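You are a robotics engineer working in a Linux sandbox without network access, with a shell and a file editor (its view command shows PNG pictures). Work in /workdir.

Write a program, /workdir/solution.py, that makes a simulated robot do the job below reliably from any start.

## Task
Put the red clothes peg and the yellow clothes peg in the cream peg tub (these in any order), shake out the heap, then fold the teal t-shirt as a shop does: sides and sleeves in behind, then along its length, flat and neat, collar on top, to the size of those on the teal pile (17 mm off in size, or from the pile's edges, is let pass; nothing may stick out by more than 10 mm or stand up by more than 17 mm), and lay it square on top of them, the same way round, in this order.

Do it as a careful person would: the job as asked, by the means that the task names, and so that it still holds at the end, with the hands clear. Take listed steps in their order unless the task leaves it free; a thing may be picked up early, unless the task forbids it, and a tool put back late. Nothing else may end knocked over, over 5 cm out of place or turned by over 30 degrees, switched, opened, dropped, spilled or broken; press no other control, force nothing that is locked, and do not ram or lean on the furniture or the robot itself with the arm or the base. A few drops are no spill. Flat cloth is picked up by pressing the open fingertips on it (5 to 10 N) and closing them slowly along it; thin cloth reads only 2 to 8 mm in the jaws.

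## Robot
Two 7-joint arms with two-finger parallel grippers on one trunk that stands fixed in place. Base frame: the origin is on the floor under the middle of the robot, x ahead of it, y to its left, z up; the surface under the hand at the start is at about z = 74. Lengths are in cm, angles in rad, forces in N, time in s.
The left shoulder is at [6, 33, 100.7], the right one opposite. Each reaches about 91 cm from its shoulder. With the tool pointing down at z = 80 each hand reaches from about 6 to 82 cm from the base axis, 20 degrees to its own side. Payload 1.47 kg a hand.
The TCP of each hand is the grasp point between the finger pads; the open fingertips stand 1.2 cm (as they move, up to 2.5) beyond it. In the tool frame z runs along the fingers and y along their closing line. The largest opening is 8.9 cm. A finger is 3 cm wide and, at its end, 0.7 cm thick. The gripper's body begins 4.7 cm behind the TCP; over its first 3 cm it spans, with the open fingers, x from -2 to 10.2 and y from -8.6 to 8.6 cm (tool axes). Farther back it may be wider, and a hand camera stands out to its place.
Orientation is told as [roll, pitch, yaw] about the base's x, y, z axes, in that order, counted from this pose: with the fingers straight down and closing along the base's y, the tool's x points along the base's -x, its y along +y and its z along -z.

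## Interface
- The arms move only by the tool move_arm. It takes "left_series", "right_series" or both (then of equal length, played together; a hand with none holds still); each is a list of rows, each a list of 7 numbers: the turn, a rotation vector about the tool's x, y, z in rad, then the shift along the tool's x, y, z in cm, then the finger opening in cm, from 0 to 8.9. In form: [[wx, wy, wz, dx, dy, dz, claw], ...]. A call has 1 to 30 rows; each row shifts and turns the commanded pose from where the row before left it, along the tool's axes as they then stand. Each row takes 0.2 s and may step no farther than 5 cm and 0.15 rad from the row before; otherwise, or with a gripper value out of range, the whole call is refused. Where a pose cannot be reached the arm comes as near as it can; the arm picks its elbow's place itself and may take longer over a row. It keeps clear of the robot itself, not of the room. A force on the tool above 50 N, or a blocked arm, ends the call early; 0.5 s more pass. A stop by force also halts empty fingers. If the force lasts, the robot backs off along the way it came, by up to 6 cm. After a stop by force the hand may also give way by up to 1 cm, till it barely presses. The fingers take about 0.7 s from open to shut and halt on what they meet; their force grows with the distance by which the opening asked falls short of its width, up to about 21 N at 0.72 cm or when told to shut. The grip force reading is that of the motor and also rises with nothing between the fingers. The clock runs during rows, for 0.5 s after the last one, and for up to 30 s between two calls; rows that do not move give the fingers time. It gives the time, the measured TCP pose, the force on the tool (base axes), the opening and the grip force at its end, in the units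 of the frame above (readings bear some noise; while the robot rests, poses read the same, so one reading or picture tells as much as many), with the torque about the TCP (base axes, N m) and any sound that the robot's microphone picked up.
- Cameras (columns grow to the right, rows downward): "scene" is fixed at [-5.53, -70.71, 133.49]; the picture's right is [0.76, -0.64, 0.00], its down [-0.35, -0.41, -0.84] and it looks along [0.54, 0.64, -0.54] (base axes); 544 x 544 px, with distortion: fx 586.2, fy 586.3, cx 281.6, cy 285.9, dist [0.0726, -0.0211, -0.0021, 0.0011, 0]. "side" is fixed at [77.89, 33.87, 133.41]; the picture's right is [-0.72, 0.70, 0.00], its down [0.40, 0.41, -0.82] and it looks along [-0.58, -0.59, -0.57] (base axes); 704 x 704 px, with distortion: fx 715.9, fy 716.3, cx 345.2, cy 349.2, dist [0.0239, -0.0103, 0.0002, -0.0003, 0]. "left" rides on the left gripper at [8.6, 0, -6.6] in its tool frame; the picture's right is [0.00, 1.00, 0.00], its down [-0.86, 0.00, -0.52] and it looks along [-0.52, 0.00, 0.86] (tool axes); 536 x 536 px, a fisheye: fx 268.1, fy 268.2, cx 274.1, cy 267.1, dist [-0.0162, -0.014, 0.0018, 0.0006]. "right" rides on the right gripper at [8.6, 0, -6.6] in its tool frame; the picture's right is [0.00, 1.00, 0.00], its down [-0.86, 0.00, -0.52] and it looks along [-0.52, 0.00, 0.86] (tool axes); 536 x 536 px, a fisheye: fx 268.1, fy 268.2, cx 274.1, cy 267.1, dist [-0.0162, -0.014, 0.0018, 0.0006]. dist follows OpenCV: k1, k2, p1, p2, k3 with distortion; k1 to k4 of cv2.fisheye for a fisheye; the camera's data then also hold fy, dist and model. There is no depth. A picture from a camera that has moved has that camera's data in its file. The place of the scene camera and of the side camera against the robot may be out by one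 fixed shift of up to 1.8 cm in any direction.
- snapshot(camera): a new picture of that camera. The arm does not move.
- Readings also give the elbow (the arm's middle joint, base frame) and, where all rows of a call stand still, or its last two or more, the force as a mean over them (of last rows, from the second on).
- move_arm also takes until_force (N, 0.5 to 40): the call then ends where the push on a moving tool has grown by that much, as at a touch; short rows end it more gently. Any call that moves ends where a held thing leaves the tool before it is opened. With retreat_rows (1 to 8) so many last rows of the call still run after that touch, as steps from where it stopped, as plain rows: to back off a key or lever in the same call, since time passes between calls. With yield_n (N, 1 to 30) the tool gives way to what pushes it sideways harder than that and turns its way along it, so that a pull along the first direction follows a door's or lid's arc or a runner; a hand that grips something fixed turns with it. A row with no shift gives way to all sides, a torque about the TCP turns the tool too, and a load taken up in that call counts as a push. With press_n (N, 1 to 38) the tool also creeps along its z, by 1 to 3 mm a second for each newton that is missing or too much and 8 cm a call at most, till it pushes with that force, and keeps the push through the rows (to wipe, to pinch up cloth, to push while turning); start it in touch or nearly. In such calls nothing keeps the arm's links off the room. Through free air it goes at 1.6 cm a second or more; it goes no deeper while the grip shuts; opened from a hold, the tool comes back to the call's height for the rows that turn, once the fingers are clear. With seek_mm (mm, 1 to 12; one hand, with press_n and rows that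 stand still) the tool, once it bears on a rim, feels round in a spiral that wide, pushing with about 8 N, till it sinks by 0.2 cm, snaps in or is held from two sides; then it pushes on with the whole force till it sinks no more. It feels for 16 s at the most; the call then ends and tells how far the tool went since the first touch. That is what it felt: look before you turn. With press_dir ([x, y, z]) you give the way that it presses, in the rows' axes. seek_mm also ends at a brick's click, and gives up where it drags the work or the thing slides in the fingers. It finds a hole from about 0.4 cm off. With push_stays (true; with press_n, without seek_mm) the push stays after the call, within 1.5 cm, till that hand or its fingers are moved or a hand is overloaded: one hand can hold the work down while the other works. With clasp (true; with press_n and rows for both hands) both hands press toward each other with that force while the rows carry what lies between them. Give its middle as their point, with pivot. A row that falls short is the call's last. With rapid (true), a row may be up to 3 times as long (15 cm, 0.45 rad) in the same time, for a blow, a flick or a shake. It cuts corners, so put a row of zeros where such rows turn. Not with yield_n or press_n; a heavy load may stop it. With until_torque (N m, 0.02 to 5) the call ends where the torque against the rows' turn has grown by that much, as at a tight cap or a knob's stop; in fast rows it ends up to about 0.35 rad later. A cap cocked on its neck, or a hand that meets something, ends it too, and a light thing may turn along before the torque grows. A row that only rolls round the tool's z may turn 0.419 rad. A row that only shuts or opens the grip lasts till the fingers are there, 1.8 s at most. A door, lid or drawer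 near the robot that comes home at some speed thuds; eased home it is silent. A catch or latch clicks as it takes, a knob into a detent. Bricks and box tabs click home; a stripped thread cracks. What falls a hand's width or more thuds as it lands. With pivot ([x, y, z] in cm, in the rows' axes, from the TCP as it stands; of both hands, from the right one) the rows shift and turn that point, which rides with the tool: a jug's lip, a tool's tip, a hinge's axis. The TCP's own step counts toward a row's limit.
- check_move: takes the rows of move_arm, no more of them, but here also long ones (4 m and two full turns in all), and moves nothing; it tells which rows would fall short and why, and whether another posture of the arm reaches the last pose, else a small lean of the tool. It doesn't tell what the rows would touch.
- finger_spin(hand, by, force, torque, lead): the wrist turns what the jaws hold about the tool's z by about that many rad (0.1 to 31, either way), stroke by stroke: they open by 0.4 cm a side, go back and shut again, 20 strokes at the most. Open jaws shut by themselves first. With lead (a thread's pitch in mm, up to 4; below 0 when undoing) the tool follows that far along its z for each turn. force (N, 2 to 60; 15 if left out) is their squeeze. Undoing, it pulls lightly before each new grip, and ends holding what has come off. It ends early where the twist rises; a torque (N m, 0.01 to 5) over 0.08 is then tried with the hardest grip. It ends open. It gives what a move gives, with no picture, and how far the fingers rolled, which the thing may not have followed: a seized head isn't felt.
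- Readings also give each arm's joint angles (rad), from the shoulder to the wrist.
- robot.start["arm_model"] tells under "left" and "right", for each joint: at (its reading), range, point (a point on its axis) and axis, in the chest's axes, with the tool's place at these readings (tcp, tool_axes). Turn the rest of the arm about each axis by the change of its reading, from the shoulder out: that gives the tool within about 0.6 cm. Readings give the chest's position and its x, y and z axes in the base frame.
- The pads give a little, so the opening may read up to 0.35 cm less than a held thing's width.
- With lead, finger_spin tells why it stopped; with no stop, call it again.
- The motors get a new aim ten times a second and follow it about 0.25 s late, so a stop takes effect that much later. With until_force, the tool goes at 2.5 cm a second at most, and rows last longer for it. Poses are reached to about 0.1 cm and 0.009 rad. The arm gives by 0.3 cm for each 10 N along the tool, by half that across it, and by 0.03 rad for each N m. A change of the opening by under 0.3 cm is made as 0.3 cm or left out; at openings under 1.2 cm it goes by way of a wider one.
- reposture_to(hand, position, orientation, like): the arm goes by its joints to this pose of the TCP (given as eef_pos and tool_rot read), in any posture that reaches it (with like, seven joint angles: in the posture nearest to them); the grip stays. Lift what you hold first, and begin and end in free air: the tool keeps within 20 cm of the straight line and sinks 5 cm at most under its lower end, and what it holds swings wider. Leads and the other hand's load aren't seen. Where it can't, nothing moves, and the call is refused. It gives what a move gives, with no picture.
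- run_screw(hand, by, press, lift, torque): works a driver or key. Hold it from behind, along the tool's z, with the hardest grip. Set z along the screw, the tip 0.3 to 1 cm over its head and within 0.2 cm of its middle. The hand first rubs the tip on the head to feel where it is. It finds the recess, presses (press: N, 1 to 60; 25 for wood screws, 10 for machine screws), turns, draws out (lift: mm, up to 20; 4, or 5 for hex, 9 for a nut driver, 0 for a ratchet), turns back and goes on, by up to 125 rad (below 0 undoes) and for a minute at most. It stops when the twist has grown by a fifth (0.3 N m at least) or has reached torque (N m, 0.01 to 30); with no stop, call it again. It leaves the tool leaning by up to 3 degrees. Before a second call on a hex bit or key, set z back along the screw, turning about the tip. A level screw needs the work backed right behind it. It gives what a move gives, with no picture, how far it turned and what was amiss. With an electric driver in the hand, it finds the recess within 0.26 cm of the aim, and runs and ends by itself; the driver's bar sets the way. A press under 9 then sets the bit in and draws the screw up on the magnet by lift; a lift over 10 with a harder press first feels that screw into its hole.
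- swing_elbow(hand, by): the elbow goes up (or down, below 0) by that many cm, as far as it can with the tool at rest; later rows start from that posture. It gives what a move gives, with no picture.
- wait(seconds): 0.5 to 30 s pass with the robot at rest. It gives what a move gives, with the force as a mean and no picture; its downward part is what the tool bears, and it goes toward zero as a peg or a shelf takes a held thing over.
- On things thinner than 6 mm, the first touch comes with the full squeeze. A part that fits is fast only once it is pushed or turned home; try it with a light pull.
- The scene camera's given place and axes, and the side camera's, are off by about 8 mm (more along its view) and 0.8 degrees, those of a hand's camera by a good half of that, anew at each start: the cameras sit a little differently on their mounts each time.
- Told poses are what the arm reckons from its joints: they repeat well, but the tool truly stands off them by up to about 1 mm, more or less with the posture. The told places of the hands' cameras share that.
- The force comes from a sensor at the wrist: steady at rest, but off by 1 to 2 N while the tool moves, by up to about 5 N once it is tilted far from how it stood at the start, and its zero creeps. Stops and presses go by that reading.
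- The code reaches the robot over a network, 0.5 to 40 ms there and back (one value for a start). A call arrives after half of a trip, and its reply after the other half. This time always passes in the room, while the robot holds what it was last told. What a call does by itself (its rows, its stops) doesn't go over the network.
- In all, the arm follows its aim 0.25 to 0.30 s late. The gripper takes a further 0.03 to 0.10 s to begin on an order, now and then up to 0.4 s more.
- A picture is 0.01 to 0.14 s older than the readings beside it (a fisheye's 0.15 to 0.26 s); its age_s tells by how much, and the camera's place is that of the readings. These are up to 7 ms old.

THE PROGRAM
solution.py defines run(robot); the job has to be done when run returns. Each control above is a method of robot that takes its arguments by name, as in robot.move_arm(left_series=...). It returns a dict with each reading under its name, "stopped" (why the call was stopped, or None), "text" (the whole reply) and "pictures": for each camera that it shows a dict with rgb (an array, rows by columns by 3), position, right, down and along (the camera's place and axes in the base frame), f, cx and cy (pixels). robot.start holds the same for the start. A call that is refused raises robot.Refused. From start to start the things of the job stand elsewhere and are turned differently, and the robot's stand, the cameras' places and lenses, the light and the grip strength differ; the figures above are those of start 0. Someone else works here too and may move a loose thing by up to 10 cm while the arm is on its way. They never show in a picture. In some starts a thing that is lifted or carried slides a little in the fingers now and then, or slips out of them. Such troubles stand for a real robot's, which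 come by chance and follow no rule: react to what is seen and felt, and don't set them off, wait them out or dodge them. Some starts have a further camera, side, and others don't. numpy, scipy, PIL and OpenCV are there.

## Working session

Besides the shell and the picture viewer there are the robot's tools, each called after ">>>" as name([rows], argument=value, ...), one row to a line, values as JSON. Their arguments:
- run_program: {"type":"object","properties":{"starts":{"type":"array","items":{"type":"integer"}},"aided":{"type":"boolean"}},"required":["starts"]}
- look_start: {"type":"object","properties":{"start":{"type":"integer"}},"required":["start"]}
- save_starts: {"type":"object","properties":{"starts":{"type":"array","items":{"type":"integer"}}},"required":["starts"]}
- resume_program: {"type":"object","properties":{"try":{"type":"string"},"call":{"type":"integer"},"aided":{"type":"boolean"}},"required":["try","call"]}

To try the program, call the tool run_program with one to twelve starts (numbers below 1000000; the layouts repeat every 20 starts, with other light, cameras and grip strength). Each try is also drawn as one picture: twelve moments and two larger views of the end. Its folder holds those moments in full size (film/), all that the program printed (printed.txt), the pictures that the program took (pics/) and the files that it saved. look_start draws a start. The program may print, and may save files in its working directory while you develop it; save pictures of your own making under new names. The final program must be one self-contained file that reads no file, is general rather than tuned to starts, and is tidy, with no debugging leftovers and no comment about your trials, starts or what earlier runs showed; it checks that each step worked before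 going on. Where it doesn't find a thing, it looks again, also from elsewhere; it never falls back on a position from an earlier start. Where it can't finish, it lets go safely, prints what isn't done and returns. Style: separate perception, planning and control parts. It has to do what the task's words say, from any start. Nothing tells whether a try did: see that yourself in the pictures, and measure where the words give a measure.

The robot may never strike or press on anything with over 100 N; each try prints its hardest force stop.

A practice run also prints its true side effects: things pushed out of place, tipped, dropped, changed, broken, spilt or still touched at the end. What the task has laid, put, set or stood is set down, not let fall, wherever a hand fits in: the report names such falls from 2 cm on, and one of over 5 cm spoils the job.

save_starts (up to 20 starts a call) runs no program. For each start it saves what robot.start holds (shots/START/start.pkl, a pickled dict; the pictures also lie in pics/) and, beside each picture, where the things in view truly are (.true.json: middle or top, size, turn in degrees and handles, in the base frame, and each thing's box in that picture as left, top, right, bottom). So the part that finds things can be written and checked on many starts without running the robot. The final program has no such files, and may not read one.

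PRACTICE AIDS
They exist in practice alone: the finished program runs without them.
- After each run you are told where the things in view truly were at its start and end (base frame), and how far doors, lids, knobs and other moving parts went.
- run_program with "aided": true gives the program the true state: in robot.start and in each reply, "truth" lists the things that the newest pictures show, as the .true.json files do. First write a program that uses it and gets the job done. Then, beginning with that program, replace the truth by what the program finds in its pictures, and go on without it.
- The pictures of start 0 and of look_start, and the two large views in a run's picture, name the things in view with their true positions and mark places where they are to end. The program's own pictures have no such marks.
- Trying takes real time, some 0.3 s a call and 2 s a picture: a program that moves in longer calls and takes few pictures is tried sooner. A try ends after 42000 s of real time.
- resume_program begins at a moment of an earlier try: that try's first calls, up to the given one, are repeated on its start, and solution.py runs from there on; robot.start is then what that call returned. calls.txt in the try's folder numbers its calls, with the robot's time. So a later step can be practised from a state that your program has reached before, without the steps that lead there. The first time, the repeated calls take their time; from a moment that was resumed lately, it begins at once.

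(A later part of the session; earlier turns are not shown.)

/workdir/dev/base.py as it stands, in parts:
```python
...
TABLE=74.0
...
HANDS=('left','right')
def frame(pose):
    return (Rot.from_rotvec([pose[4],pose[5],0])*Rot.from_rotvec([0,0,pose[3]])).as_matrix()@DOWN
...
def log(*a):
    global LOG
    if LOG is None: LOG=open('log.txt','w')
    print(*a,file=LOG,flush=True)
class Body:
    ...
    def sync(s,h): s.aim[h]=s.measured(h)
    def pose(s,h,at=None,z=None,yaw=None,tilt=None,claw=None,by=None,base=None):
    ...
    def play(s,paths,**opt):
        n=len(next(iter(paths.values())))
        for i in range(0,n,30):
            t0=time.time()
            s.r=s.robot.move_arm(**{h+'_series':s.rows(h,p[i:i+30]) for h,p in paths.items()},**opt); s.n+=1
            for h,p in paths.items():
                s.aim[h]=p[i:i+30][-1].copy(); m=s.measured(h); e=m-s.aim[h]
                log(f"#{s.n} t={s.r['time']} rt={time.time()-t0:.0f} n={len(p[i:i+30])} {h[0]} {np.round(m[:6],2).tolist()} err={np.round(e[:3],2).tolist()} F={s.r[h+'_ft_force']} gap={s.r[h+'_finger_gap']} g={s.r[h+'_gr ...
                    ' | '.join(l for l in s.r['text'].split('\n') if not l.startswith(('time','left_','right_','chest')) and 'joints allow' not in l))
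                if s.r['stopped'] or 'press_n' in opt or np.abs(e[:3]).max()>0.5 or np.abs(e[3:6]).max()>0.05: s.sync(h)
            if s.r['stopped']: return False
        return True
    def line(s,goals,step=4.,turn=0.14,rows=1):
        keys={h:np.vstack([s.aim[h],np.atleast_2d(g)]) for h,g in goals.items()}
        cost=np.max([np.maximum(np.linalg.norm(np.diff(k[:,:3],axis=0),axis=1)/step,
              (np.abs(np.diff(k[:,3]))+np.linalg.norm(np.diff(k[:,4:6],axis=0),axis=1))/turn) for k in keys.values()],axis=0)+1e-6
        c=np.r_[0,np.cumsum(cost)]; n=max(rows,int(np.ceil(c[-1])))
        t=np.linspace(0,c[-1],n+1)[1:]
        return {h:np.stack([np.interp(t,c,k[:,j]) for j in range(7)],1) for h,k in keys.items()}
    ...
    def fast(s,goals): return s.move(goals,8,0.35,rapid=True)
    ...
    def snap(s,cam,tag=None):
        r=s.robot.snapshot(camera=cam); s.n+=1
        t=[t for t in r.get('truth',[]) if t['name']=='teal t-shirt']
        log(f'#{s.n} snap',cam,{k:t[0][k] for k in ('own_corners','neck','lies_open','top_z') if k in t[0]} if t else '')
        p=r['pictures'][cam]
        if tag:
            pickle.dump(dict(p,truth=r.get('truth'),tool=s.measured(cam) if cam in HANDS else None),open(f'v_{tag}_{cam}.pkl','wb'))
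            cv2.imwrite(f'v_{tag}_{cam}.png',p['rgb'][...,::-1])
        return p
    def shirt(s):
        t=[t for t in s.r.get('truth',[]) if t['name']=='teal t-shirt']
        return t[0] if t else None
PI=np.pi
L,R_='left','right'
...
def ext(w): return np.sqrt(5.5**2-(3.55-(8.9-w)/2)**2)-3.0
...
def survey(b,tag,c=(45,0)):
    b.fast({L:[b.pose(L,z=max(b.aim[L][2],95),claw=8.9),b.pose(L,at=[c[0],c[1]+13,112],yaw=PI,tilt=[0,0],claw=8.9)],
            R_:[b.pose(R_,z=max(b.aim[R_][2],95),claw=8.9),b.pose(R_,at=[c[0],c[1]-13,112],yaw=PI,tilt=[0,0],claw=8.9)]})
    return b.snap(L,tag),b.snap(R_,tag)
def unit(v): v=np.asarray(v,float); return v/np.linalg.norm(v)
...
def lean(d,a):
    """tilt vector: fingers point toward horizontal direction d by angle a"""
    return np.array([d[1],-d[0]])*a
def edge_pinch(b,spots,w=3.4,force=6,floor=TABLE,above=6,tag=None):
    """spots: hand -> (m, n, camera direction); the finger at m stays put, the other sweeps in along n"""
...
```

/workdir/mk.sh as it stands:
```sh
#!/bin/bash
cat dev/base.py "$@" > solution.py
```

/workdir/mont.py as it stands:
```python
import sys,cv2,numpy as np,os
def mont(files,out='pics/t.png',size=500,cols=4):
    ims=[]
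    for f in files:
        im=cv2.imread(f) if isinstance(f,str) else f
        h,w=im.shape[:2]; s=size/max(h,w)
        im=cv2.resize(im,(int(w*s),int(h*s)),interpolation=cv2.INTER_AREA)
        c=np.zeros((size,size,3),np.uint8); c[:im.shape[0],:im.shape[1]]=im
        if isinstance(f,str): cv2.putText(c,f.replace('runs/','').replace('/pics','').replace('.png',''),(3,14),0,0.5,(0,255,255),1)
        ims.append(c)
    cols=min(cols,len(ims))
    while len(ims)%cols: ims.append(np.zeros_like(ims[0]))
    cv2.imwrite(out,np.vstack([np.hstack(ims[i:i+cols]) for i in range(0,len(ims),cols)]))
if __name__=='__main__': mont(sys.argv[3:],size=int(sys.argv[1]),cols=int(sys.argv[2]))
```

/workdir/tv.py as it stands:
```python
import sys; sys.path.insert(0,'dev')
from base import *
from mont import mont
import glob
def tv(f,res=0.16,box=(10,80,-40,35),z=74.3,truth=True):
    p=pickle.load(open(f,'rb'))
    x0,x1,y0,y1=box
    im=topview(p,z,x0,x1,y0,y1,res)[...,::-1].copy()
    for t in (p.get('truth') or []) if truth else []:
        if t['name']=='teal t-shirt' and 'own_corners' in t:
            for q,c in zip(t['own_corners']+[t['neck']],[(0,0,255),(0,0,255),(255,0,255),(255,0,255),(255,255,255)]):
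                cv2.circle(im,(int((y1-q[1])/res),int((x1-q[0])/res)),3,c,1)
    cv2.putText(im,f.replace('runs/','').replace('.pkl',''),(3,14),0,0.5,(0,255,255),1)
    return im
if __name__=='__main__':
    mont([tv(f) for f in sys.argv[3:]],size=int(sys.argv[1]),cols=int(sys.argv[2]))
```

```bash
cd /workdir; python3 - <<'E'
s=open('dev/base.py').read()
s=s.replace("""                if s.r['stopped'] or 'press_n' in opt or np.abs(e[:3]).max()>0.5 or np.abs(e[3:6]).max()>0.05: s.sync(h)
""","""                if s.r['stopped'] or np.abs(e[:3]).max()>1.2 or np.abs(e[3:6]).max()>0.08: s.sync(h)
                elif 'press_n' in opt: s.aim[h][2]=m[2]-0.3
                elif len(p[i:i+30])>1 and np.linalg.norm(p[i:i+30][-1][:3]-p[i:i+30][-2][:3])<0.6: s.aim[h][:3]=m[:3]
""")
s+='''
def ease(b,goals,n,**opt):
    """follow the polylines with a smooth start and stop, in n rows"""
    fine=b.line(goals,0.3,0.012); t=np.linspace(0,1,n+1)[1:]; s=t-np.sin(2*PI*t)/(2*PI)*0.85
    out={}
    for h,p in fine.items():
        p=np.vstack([b.aim[h],p]); out[h]=np.stack([np.interp(s,np.linspace(0,1,len(p)),p[:,j]) for j in range(7)],1)
    return b.play(out,rapid=True,**opt)
def tip_pose(b,h,tip,tilt=(0,0),claw=0.,side=None):
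    """pose with the shut tips at `tip`; with side (a horizontal direction), the finger on that side is there"""
    p=b.pose(h,tilt=tilt,claw=claw); R=frame(p); y=R[:,1]
    p[:3]=np.asarray(tip)-ext(claw)*R[:,2]
    if side is not None: p[:3]-=y*np.sign(y[:2]@side)*claw/2
    return p
def fold_arc(b,land,n,h1,tilt,rise=0.9,rows=10):
    paths={}
    for h,q in land.items():
        a=b.aim[h]; r=np.linalg.norm(q-a[:2])/2; P=[]
        for t in np.r_[np.linspace(0,1,rows+1)[1:-1],0.985,1]:
            s=(1-np.cos(PI*t))/2
            tip=np.array([*(a[:2]+(q-a[:2])*s),a[2]-2.43+(TABLE+h1[h]-a[2]+2.43)*t+rise*r*np.sin(PI*t)])
            P.append(tip_pose(b,h,tip,lean(-n,tilt[h]*t)))
        paths[h]=np.array(P)
    b.play(paths,rapid=True)
def stroke(b,hands,n,z,length=4.,w=2.5):
    """open, then draw the rear finger forward over the edge"""
    P={}
    for h in hands:
        a=b.aim[h]; tip=a[:3]+2.43*frame(a)[:,2]; tl=a[4:6]; lift=w*np.sin(np.linalg.norm(tl))
        at=lambda s,dz,k=1,c=w: tip_pose(b,h,[*(tip[:2]+n*s),dz],tl*k,c,-n)
        P[h]=np.array([at(0,tip[2]+lift/2,1,w/2+.1),at(0,tip[2]+lift),at(0.02,tip[2]+lift),at(length*.3,z[h]+lift*.8,.8),at(length*.65,z[h]+lift*.6,.6),at(length,z[h]+lift*.4,.4),at(length+1,z[h]+4,.2),at(length+1,z[h]+8,0)])
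    b.play(P,rapid=True)
'''
open('dev/base.py','w').write(s)
E
cat > dev/e5.py <<'E'
def shirt_frame(b):
    t=b.shirt(); C=np.array(t['own_corners'])[:,:2]; N=np.array(t['neck'][:2])
    o=C[:2].mean(0); v=unit(N-o); u=np.array([v[1],-v[0]])
    H=sorted(C[:2],key=lambda p:-p@u); S=sorted(C[2:],key=lambda p:-p@u)
    log('frame',o,v,[np.round([(p-o)@u,(p-o)@v],1) for p in [*H,*S,N]])
    return o,u,v,H,S,N
def run(robot):
    b=Body(robot); sg={L:1,R_:-1}; yc=-2; X=np.array([1.,0])
    Y={h:b.aim[h][1] for h in HANDS}
    ease(b,{h:b.pose(h,at=[14,Y[h],121]) for h in HANDS},11)
    b.snap('side','h1');b.snap('scene','h1')
    ease(b,{h:[b.pose(h,at=[x,Y[h],z]) for x,z in [(16,118),(28,111),(61,79),(64.5,77.3)]] for h in HANDS},18)
    b.snap('side','h2')
    stroke(b,HANDS,X,{h:74.8 for h in HANDS},3.)
    survey(b,'flat',(43,yc))
    o,u,v,H,S,N=shirt_frame(b)
    if (N-o)@v<39: return
    for i,s in enumerate((1,-1)):
        far,near=(L,R_) if s>0 else (R_,L); n=-s*u
        m={far:H[i]+n*1.7+v*1.7,near:S[i]+n*2.2-v*1.5}
        edge_pinch(b,{far:(m[far],n,-v),near:(m[near],n,-v)},w=3.,tag=f's{i}p')
        fold_arc(b,{h:p+n*(2*(s*(p-o)@u-(9.45 if h==near else 9.1))-0.6) for h,p in m.items()},n,{far:1.1,near:1.2+0.5*i},{far:0.35*i,near:0.6*i})
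        b.snap(far,f's{i}a');b.snap(near,f's{i}a')
        stroke(b,HANDS,n,{far:75.1,near:75.2+0.5*i})
        b.fast({near:b.pose(near,at=[35,yc-s*15,100]),far:b.pose(far,at=[55,yc+s*15,100])})
        survey(b,f's{i}',(43,yc))
    b.snap('side','s1')
    t=b.shirt(); o2=np.array(t['own_corners'])[:2,:2].mean(0); N=np.array(t['neck'][:2])
    Ltot=(N-o)@v+0.5; vf=Ltot-23.2
    m={h:o+sg[h]*u*6.5+v*2.0 for h in HANDS}
    edge_pinch(b,{h:(m[h],v,sg[h]*u) for h in HANDS},w=3.2,tag='lp')
    fold_arc(b,{h:p+v*(2*(vf-2.0)-1.5) for h,p in m.items()},v,{h:2.4 for h in HANDS},{h:0.7 for h in HANDS},rows=14)
    b.snap(L,'la');b.snap('side','la')
    stroke(b,HANDS,v,{h:76.3 for h in HANDS})
    survey(b,'l',(38,yc));b.snap('side','l')
    log(b.shirt())
    C=np.array(b.shirt()['corners'])[:,:2]; e=C[np.argsort(C@v)[:2]].mean(0)
    b.fast({L:b.pose(L,at=[40,35,112])})
    edge_pinch(b,{R_:(e+v*3.5,v,-u)},w=6.,floor=74.5,tag='tp')
    a=b.aim[R_]
    ease(b,{R_:[b.pose(R_,by=[*(v*5),10]),b.pose(R_,by=[*(v*16),22]),b.pose(R_,by=[*(v*18),30])]},10)
    b.snap('side','t1');b.snap('scene','t1');b.snap(L,'t1')
    c=np.array([43.1,-52.6]); d=np.array([np.cos(0.017),np.sin(0.017)]); yaw=0.5*PI+0.017
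    ease(b,{R_:b.pose(R_,at=[*(c+d*13),106],yaw=yaw)},14)
    b.snap('side','t2');b.snap('scene','t2')
    ease(b,{R_:[tip_pose(b,R_,[*(c+d*s),z],lean(d,tl)) for s,z,tl in [(12,99.5,0),(7,95.5,0.1),(-6,83,0.6),(-9,80.3,0.85)]]},14)
    b.snap('side','t3');b.snap('scene','t3')
    a=b.aim[R_]; z=frame(a)[:,2]
    b.play({R_:np.array([b.pose(R_,claw=2,by=[0,0,.02]),b.pose(R_,claw=3.5,by=[*(-d*.5),0.4]),b.pose(R_,claw=3.5,by=[*(-d*2.5),0.6]),b.pose(R_,claw=3.5,by=[*(-d*5),2]),b.pose(R_,claw=3.5,by=[*(-d*5),6])])})
    b.fast({R_:b.pose(R_,at=[40,-52,108],yaw=PI,tilt=[0,0],claw=8.9)})
    b.snap('side','t4');b.snap('scene','t4');b.snap(R_,'t4')
    log(b.shirt())
E
./mk.sh dev/e5.py; python3 -c "import solution"
```

```text
(no output)
```

>>> resume_program(try="006_start0", call=27, aided=true)

```text
start 0: the program ran to its end; ended at 113 s after 69 calls; force stops 0; side effects: none; picture: runs/007_start0/film.png
truly, at the start (base frame, cm): red clothes peg middle [39.1, -31.4, 75.6], turned -86.0 degrees; peg tub top [50.6, -34.5, 75.2], turned -90.0 degrees; yellow clothes peg middle [39.1, -36.9, 75.6], turned -86.0 degrees; teal t-shirt middle [44.9, 0.3, 77.0], its own corners (two of the hem, then the upper outer ends) [[37.8, -0.5, 74.2], [43.3, 0.1, 74.1], [48.5, -9.9, 74.1], [38.9, 7.8, 74.1]], the middle of its top edge [53.5, -2.4, 74.4], 20% lying open; folded teal t-shirt middle [43.1, -52.6, 77.9], turned -89.0 degrees; folded teal t-shirt middle [44.1, -52.2, 75.8], turned -92.0 degrees; plywood shirt board middle [43.6, -45.9, 74.4], turned -90.0 degrees; cream peg tub middle [50.6, -34.5, 76.8], turned -90.0 degrees
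truly, at the end (base frame, cm): red clothes peg middle [39.1, -31.4, 75.6], turned -86.0 degrees; peg tub top [50.6, -34.5, 75.2], turned -90.0 degrees; yellow clothes peg middle [39.1, -36.9, 75.6], turned -86.0 degrees; teal t-shirt middle [42.1, -53.3, 80.7], its own corners (two of the hem, then the upper outer ends) [[45.7, -46.5, 80.0], [48.9, -61.2, 79.1], [56.3, -59.7, 79.9], [40.4, -49.6, 81.5]], the middle of its top edge [51.6, -53.3, 79.1], 28% lying open; folded teal t-shirt middle [43.1, -52.6, 77.9], turned -89.0 degrees; folded teal t-shirt middle [44.1, -52.2, 75.8], turned -92.0 degrees; plywood shirt board middle [43.6, -45.9, 74.4], turned -90.0 degrees; cream peg tub middle [50.6, -34.5, 76.8], turned -90.0 degrees
```

```bash
cd /workdir; R=runs/007_start0; python3 tv.py 480 4 $R/v_flat_left.pkl $R/v_s0_left.pkl $R/v_s1_left.pkl $R/v_l_left.pkl; cp pics/t.png pics/a.png; python3 mont.py 480 4 $R/v_h1_side.png $R/v_h2_side.png $R/v_s1_side.png $R/v_la_side.png $R/v_l_side.png $R/v_t1_side.png $R/v_t1_scene.png $R/v_t2_scene.png $R/v_t3_scene.png $R/v_t4_scene.png $R/v_t4_side.png $R/v_t4_right.png; python3 -c "
import cv2,numpy as np
cv2.imwrite('pics/t.png',np.vstack([cv2.imread('pics/a.png'),cv2.imread('pics/t.png')]))"; grep -E "snap|frame" $R/log.txt | awk '!s[$4$5$6$7$8$9$10$11$12$13]++' | cut -c1-230
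```

```text
#2 snap side {'own_corners': [[14.0, 13.7, 119.6], [14.0, -17.0, 119.3], [17.3, -18.5, 83.8], [15.4, 17.0, 85.2]], 'neck': [14.2, -3.1, 77.9], 'lies_open': 0.13, 'top_z': 120.3}
#3 snap scene {'own_corners': [[14.0, 13.7, 119.6], [14.0, -16.9, 119.3], [17.5, -18.6, 83.8], [15.6, 17.0, 85.1]], 'neck': [14.4, -3.1, 77.9], 'lies_open': 0.13, 'top_z': 120.3}
#5 snap side {'own_corners': [[64.3, 13.4, 75.8], [64.4, -17.0, 75.5], [35.3, -17.7, 74.1], [34.3, 15.8, 74.1]], 'neck': [23.7, -3.3, 74.2], 'lies_open': 0.92, 'top_z': 77.3}
#8 snap left {'own_corners': [[65.7, 14.3, 74.4], [66.0, -17.7, 74.7], [35.3, -17.7, 74.1], [34.6, 15.9, 74.1]], 'neck': [23.9, -3.2, 74.2], 'lies_open': 0.93, 'top_z': 77.3}
frame [65.85 -1.7 ] [-0.99936134 -0.03573402] [array([16. , -0.4]), array([-16. ,   0.4]), array([18.7, 30.6]), array([-14.9,  31.1]), array([ 0., 42.])]
#13 snap left {'own_corners': [[65.5, 12.9, 74.2], [66.0, -17.7, 74.7], [35.3, -17.7, 74.1], [34.5, 15.2, 74.2]], 'neck': [23.9, -3.1, 74.2], 'lies_open': 0.92, 'top_z': 77.3}
#16 snap left {'own_corners': [[65.8, 2.7, 74.8], [66.0, -17.7, 74.7], [35.3, -17.7, 74.1], [35.6, 5.0, 76.1]], 'neck': [23.9, -3.1, 74.2], 'lies_open': 0.74, 'top_z': 77.5}
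#21 snap left {'own_corners': [[66.0, 0.8, 75.4], [66.0, -17.7, 74.7], [35.3, -17.7, 74.1], [36.5, 0.9, 75.6]], 'neck': [23.9, -3.1, 74.2], 'lies_open': 0.71, 'top_z': 77.3}
#26 snap right {'own_corners': [[66.0, 0.8, 75.4], [66.0, -16.3, 74.9], [35.1, -16.5, 74.0], [36.5, 0.8, 75.6]], 'neck': [24.0, -3.2, 74.2], 'lies_open': 0.68, 'top_z': 76.9}
#29 snap right {'own_corners': [[66.0, 0.8, 75.4], [65.5, -6.0, 75.6], [34.7, -11.4, 75.0], [36.5, 0.9, 75.6]], 'neck': [23.9, -3.2, 74.2], 'lies_open': 0.53, 'top_z': 79.6}
#34 snap left {'own_corners': [[66.2, 1.1, 75.5], [65.3, -5.3, 75.6], [34.8, -11.1, 75.5], [36.4, 1.4, 75.4]], 'neck': [23.9, -3.2, 74.2], 'lies_open': 0.53, 'top_z': 79.8}
#40 snap left {'own_corners': [[63.7, 1.6, 76.5], [64.3, -5.6, 76.0], [35.0, -11.0, 75.5], [36.6, 1.4, 75.5]], 'neck': [24.0, -3.1, 74.2], 'lies_open': 0.51, 'top_z': 79.8}
#43 snap left {'own_corners': [[28.6, 0.3, 77.4], [29.6, -7.4, 76.0], [35.0, -11.0, 75.3], [36.5, 1.4, 75.1]], 'neck': [24.0, -3.2, 74.2], 'lies_open': 0.29, 'top_z': 78.6}
#47 snap left {'own_corners': [[27.8, 0.0, 76.4], [29.1, -7.1, 75.3], [35.0, -11.0, 75.4], [36.5, 1.4, 75.1]], 'neck': [24.0, -3.1, 74.2], 'lies_open': 0.29, 'top_z': 78.3}
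#54 snap right {'own_corners': [[28.1, 0.0, 76.4], [29.3, -6.7, 75.1], [35.2, -10.8, 75.4], [36.7, 1.4, 75.1]], 'neck': [24.2, -3.1, 74.2], 'lies_open': 0.27, 'top_z': 78.4}
#56 snap side {'own_corners': [[22.0, 1.4, 88.8], [22.0, -9.8, 86.3], [27.3, -8.8, 81.3], [24.3, 1.2, 96.1]], 'neck': [21.4, -3.3, 84.8], 'lies_open': 0.11, 'top_z': 107.0}
#57 snap scene {'own_corners': [[22.1, 1.5, 88.8], [22.0, -10.0, 86.3], [27.4, -9.2, 81.4], [24.3, 1.2, 96.1]], 'neck': [21.6, -3.3, 84.8], 'lies_open': 0.11, 'top_z': 107.0}
#58 snap left {'own_corners': [[22.2, 1.5, 88.8], [22.2, -10.1, 86.3], [27.6, -9.5, 81.5], [24.4, 1.2, 96.1]], 'neck': [21.9, -3.4, 84.7], 'lies_open': 0.11, 'top_z': 107.0}
#60 snap side {'own_corners': [[53.4, -47.7, 88.0], [53.3, -59.1, 85.6], [58.5, -58.3, 80.7], [55.5, -47.8, 95.4]], 'neck': [53.0, -52.4, 84.0], 'lies_open': 0.11, 'top_z': 106.2}
#61 snap scene {'own_corners': [[53.4, -47.7, 88.0], [53.4, -59.0, 85.5], [58.5, -58.2, 80.7], [55.5, -47.8, 95.4]], 'neck': [53.0, -52.4, 84.0], 'lies_open': 0.11, 'top_z': 106.2}
#63 snap side {'own_corners': [[45.6, -46.6, 80.3], [48.9, -61.2, 79.1], [56.3, -59.7, 80.2], [40.2, -49.6, 81.3]], 'neck': [51.6, -53.3, 79.1], 'lies_open': 0.27, 'top_z': 83.8}
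#67 snap side {'own_corners': [[45.7, -46.5, 80.0], [48.9, -61.2, 79.1], [56.3, -59.7, 79.9], [40.4, -49.6, 81.5]], 'neck': [51.6, -53.3, 79.1], 'lies_open': 0.28, 'top_z': 83.7}
```

View /workdir/pics/t.png

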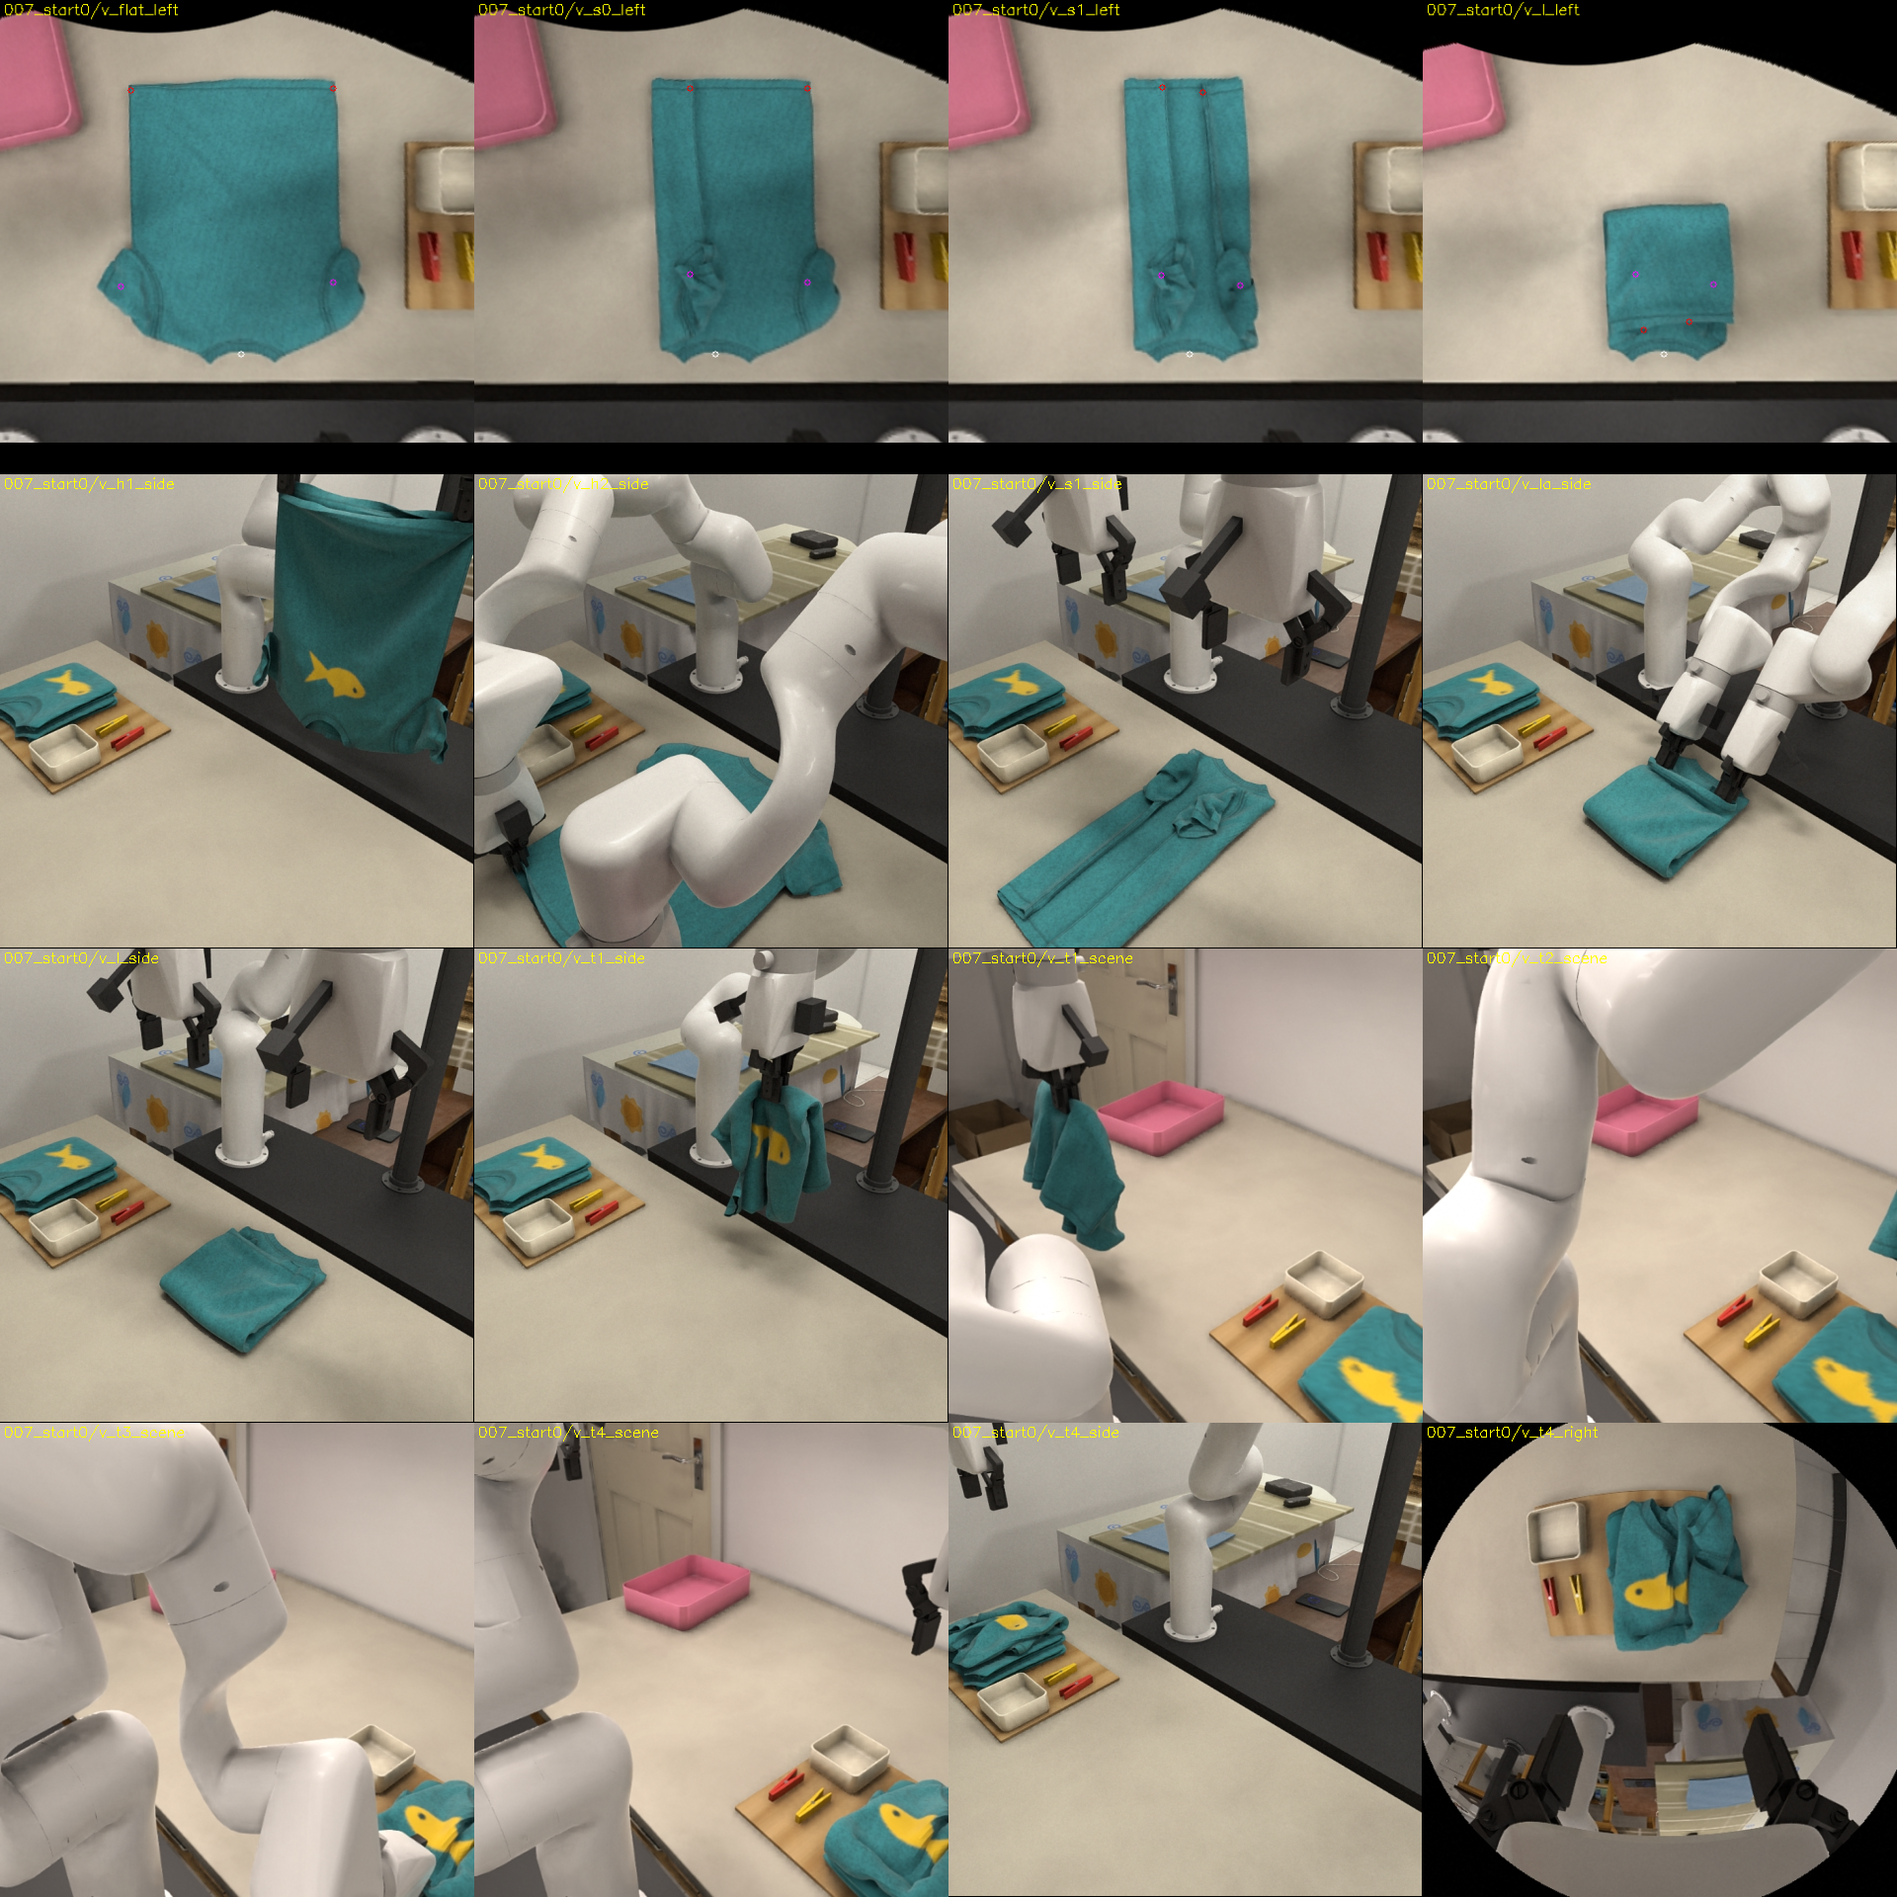

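```bash
cd /workdir
python3 - <<'E'
import cv2,numpy as np
from mont import mont
R='runs/007_start0/'
r=lambda n:cv2.imread(R+n+'.png')
mont([r('v_t1_side')[130:430,350:650],r('v_t1_scene')[100:380,0:280],R+'v_tp_right.png',r('v_t4_right')[50:280,140:400],r('v_l_side')[380:620,220:500],R+'v_t1_left.png'],size=640,cols=3)
E
tail -22 runs/007_start0/log.txt | grep -v snap | cut -c1-250; tail -22 runs/007_start0/calls.txt
```

```text
{'name': 'teal t-shirt', 'centre': [36.7, -3.4, 75.5], 'corners': [[24.8, 5.4, 74.9], [25.1, -11.9, 74.8], [47.0, -11.4, 76.6], [45.7, 6.2, 76.0]], 'top_z': 78.3, 'own_corners': [[27.8, 0.0, 76.4], [29.1, -7.1, 75.3], [35.0, -11.0, 75.4], [36.5, 1.4,
#50 t=93.5 rt=4 n=4 l [40.23, 34.81, 112.03, 3.14, 0.0, 0.0] err=[0.23, -0.19, 0.03] F=[0.0, -0.1, 0.0] gap=8.89 g=0.2 {'rapid': True}  
#51 t=95.4 rt=4 n=5 r [45.87, -2.64, 82.4, 1.6, -0.0, 0.0] err=[0.02, -0.02, -0.18] F=[1.1, -0.4, -0.2] gap=6.05 g=0.1 {'rapid': True}  
#52 t=96.3 rt=8 n=2 r [45.77, -2.61, 77.07, 1.6, 0.0, 0.0] err=[-0.08, 0.01, -0.11] F=[0.1, 0.0, -0.1] gap=6.05 g=0.3   
#53 t=98.2 rt=51 n=7 r [43.17, -2.57, 77.01, 1.6, 0.01, -0.0] err=[0.13, 0.15, -0.17] F=[2.7, 0.3, 6.4] gap=0.73 g=17.6 {'press_n': 6}  
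#55 t=101.6 rt=74 n=10 r [25.03, -3.36, 106.62, 1.6, 0.0, 0.0] err=[-0.02, 0.0, -0.09] F=[0.2, 0.1, -1.0] gap=0.66 g=17.0 {'rapid': True}  
#59 t=105.2 rt=58 n=14 r [56.02, -52.38, 105.89, 1.59, 0.0, -0.0] err=[-0.08, -0.0, -0.11] F=[0.1, 0.3, -0.7] gap=0.66 g=17.1 {'rapid': True}  
#62 t=108.7 rt=82 n=14 r [32.15, -52.78, 81.88, 1.58, 0.01, -0.85] err=[-0.13, 0.0, -0.02] F=[0.6, 0.0, 1.0] gap=0.63 g=15.9 {'rapid': True}  
#65 t=110.3 rt=33 n=5 r [28.46, -52.83, 83.07, 1.58, 0.01, -0.85] err=[1.31, 0.03, -4.81] F=[-0.2, 0.3, -0.1] gap=3.53 g=0.0   right hand out of reach, approached as far as the arm can: row 4 (row 4: the arm would meet the robot's body; short by 1.6 
#66 t=112.4 rt=10 n=7 r [40.07, -51.94, 108.04, 3.14, -0.0, 0.0] err=[0.07, 0.06, 0.04] F=[0.2, 0.0, -0.1] gap=8.89 g=0.0 {'rapid': True}  
{'name': 'teal t-shirt', 'centre': [42.1, -53.3, 80.7], 'corners': [[31.0, -45.3, 80.7], [40.9, -65.7, 77.2], [56.6, -59.4, 81.0], [53.1, -46.7, 79.0]], 'top_z': 83.7, 'own_corners': [[45.7, -46.5, 80.0], [48.9, -61.2, 79.1], [56.3, -59.7, 79.9], [40
75 91.3 s snapshot
76 91.4 s snapshot
77 93.5 s move_arm
78 95.4 s move_arm
79 96.3 s move_arm
80 98.2 s move_arm
81 98.2 s snapshot
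82 101.6 s move_arm
83 101.6 s snapshot
84 101.7 s snapshot
85 101.7 s snapshot
86 105.2 s move_arm
87 105.2 s snapshot
88 105.3 s snapshot
89 108.7 s move_arm
90 108.7 s snapshot
91 108.7 s snapshot
92 110.3 s move_arm
93 112.4 s move_arm
94 112.4 s snapshot
95 112.5 s snapshot
96 112.5 s snapshot
```

View /workdir/pics/t.png

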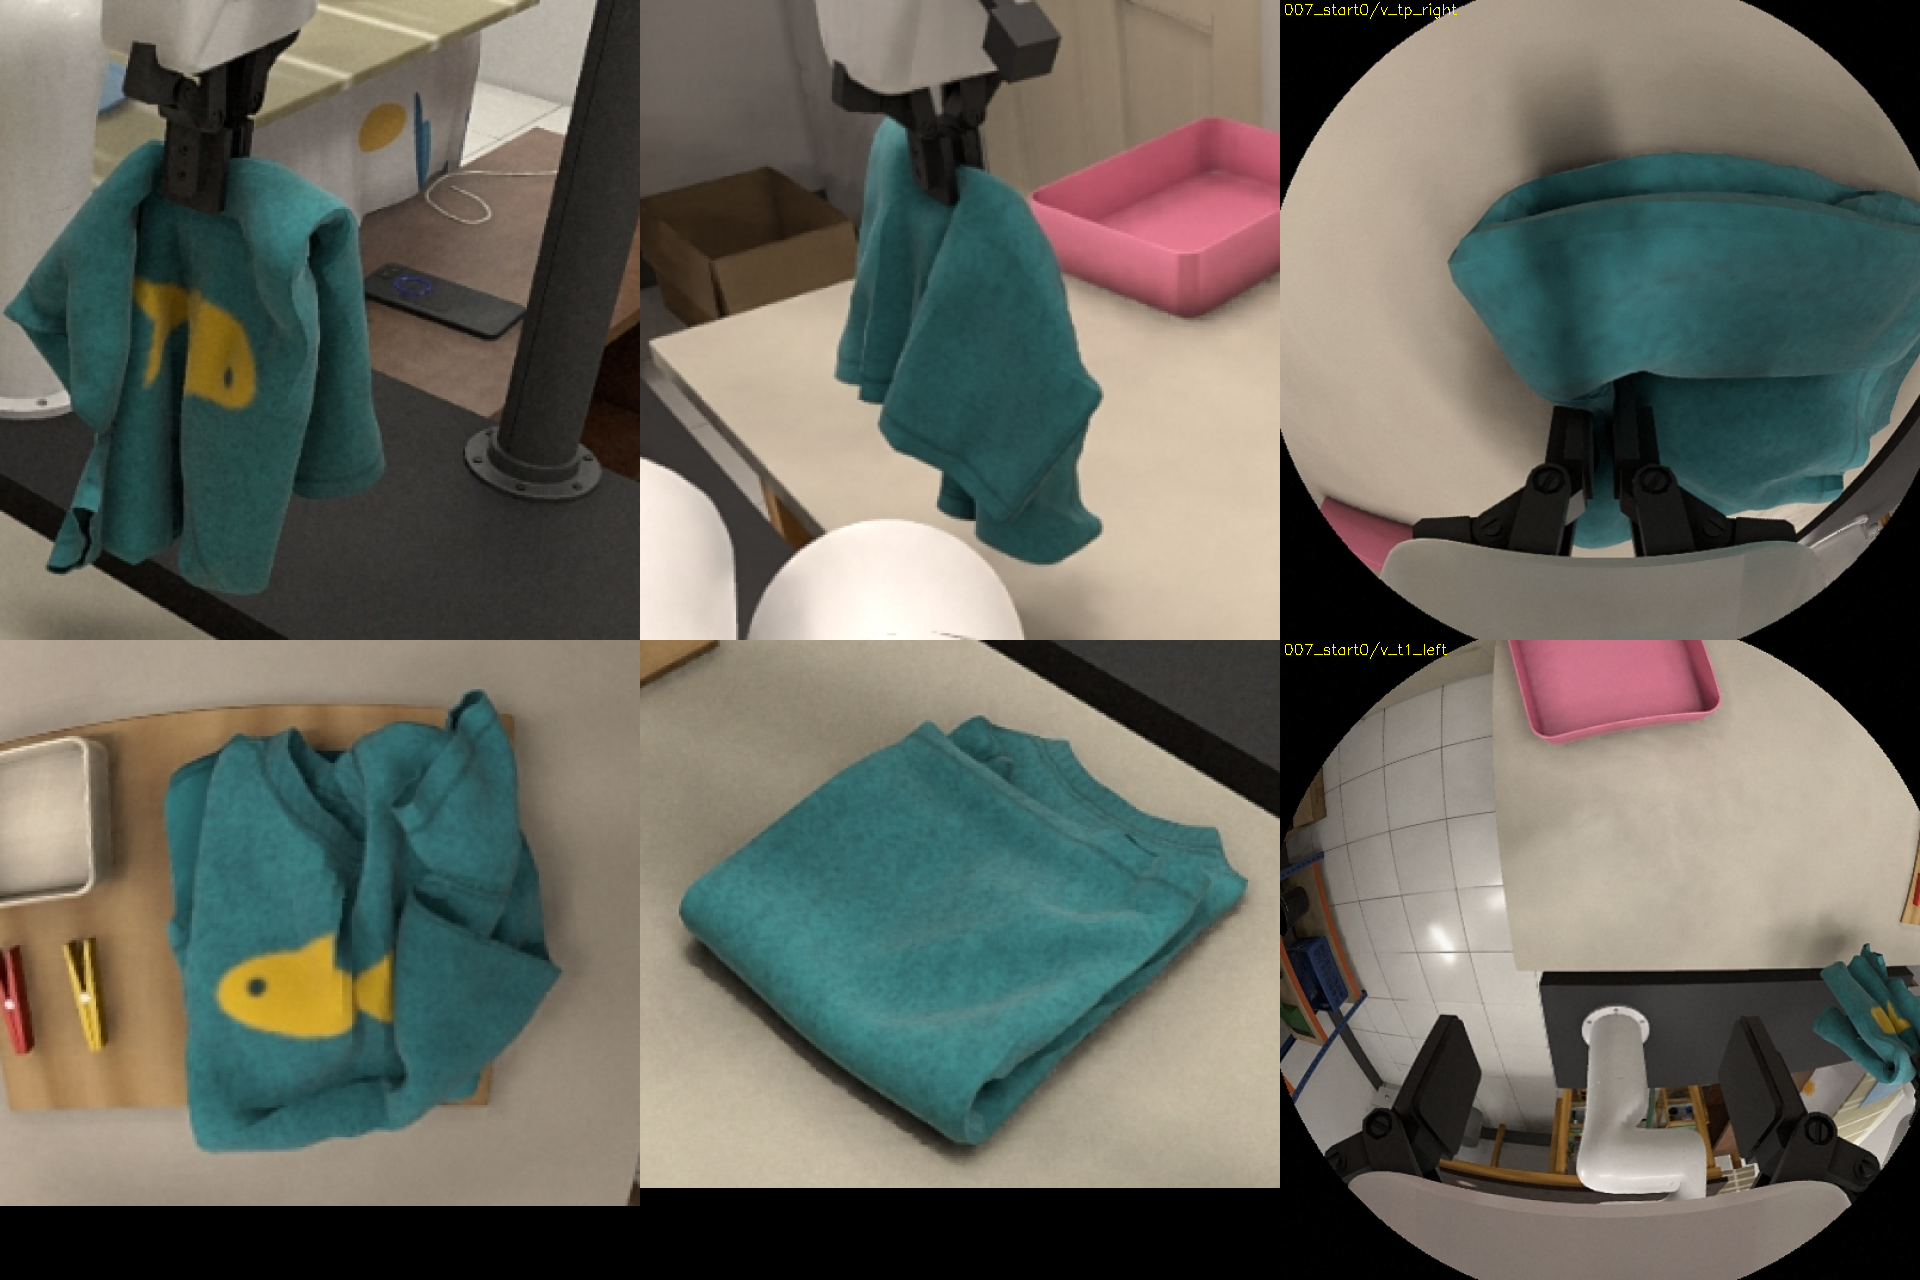

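```bash
cd /workdir; python3 - <<'E'
import cv2,numpy as np,json
from mont import mont
from tv import tv
R='runs/007_start0/'
r=lambda n:cv2.imread(R+n+'.png')
mont([tv(R+'v_flat_left.pkl',0.06,(18,48,-3,27)),tv(R+'v_flat_right.pkl',0.06,(18,48,-29,1)),r('v_h2_side')[330:680,230:580],tv(R+'v_s1_left.pkl',0.06,(18,48,-18,12)),r('v_s1_side')[380:620,260:500],R+'v_s0p_right.png'],size=600,cols=3)
for s in range(20):
    T={}
    for c in ('scene','side','left','right'):
        try:
            for t in json.load(open(f'shots/{s}/pics/000_{c}.true.json'))['things']:
                if 'centre' in t: T.setdefault(t['name']+('T' if t['centre'][2]>77.5 and 'fold' in t['name'] else ''),t)
        except Exception as e: pass
    f=lambda n:(T[n]['centre'][:2]+[T[n].get('yaw')]) if n in T else None
    print(s,'board',f('plywood shirt board'),'pile',f('folded teal t-shirtT'),'tub',f('cream peg tub'),'heap',f('teal t-shirt')[:2],[ (n,f(n)) for n in T if 'pink' in n])
E
```

```text
0 board [43.6, -45.9, -90.0] pile [43.1, -52.6, -89.0] tub [50.6, -34.5, -90.0] heap [44.9, 0.3] []
1 board [40.6, -48.5, -99.0] pile [39.1, -55.1, -97.0] tub [49.2, -38.2, -99.0] heap [44.9, 0.3] []
2 board [40.6, -50.1, -89.0] pile [40.2, -56.8, -88.0] tub [47.5, -38.5, -89.0] heap [44.9, -4.7] []
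3 board [48.3, -54.6, -91.0] pile [47.6, -61.3, -90.0] tub [55.5, -43.3, -91.0] heap [48.1, -7.3] []
4 board [42.1, -48.3, -92.0] pile [41.3, -54.9, -91.0] tub [49.6, -37.1, -92.0] heap [44.9, 0.3] []
5 board [41.3, -47.8, -84.0] pile [41.4, -54.4, -83.0] tub [47.1, -35.6, -84.0] heap [44.9, 0.3] []
6 board [43.3, -46.8, -95.0] pile [42.2, -53.4, -94.0] tub [51.4, -36.0, -95.0] heap [49.9, 0.3] []
7 board [42.6, -48.0, -87.0] pile [42.5, -54.7, -86.0] tub [49.0, -36.1, -87.0] heap [44.9, 0.3] []
8 board [42.1, -46.4, -88.0] pile [41.9, -53.1, -86.0] tub [48.6, -34.7, -88.0] heap [43.1, -2.2] []
9 board [41.7, -45.2, -89.0] pile [41.3, -51.8, -88.0] tub [48.5, -33.6, -89.0] heap [43.1, -2.3] []
10 board [41.9, -46.3, -89.0] pile [41.5, -53.0, -88.0] tub [48.8, -34.7, -89.0] heap [43.1, -2.3] []
11 board [40.4, -52.5, -89.0] pile [40.0, -59.2, -88.0] tub [47.1, -40.9, -89.0] heap [43.1, -7.3] []
12 board [46.7, -52.0, -90.0] pile [46.2, -58.7, -89.0] tub [53.7, -40.5, -90.0] heap [48.1, -7.2] []
13 board [40.1, -53.0, -96.0] pile [38.9, -59.6, -95.0] tub [48.3, -42.3, -96.0] heap [43.1, -7.2] [('pink washing tub', [63.4, 26.5, -8.0])]
14 board [40.4, -47.3, -96.0] pile [39.2, -53.9, -95.0] tub [48.6, -36.6, -96.0] heap [43.1, -2.2] []
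15 board [41.6, -49.0, -80.0] pile [42.2, -55.6, -79.0] tub [46.6, -36.5, -80.0] heap [44.9, 0.3] []
16 board [42.2, -46.5, -89.0] pile [41.8, -53.2, -88.0] tub [49.1, -34.9, -89.0] heap [43.1, -2.3] []
17 board [40.0, -53.7, -86.0] pile [40.0, -60.4, -85.0] tub [46.3, -41.7, -86.0] heap [44.9, -4.7] [('pink washing tub', [59.0, 32.3, -3.0])]
18 board [46.2, -57.6, -87.0] pile [46.0, -64.2, -86.0] tub [52.7, -45.8, -87.0] heap [48.1, -12.3] []
19 board [41.8, -48.4, -87.0] pile [41.6, -55.1, -86.0] tub [48.3, -36.6, -87.0] heap [44.9, 0.3] []
```

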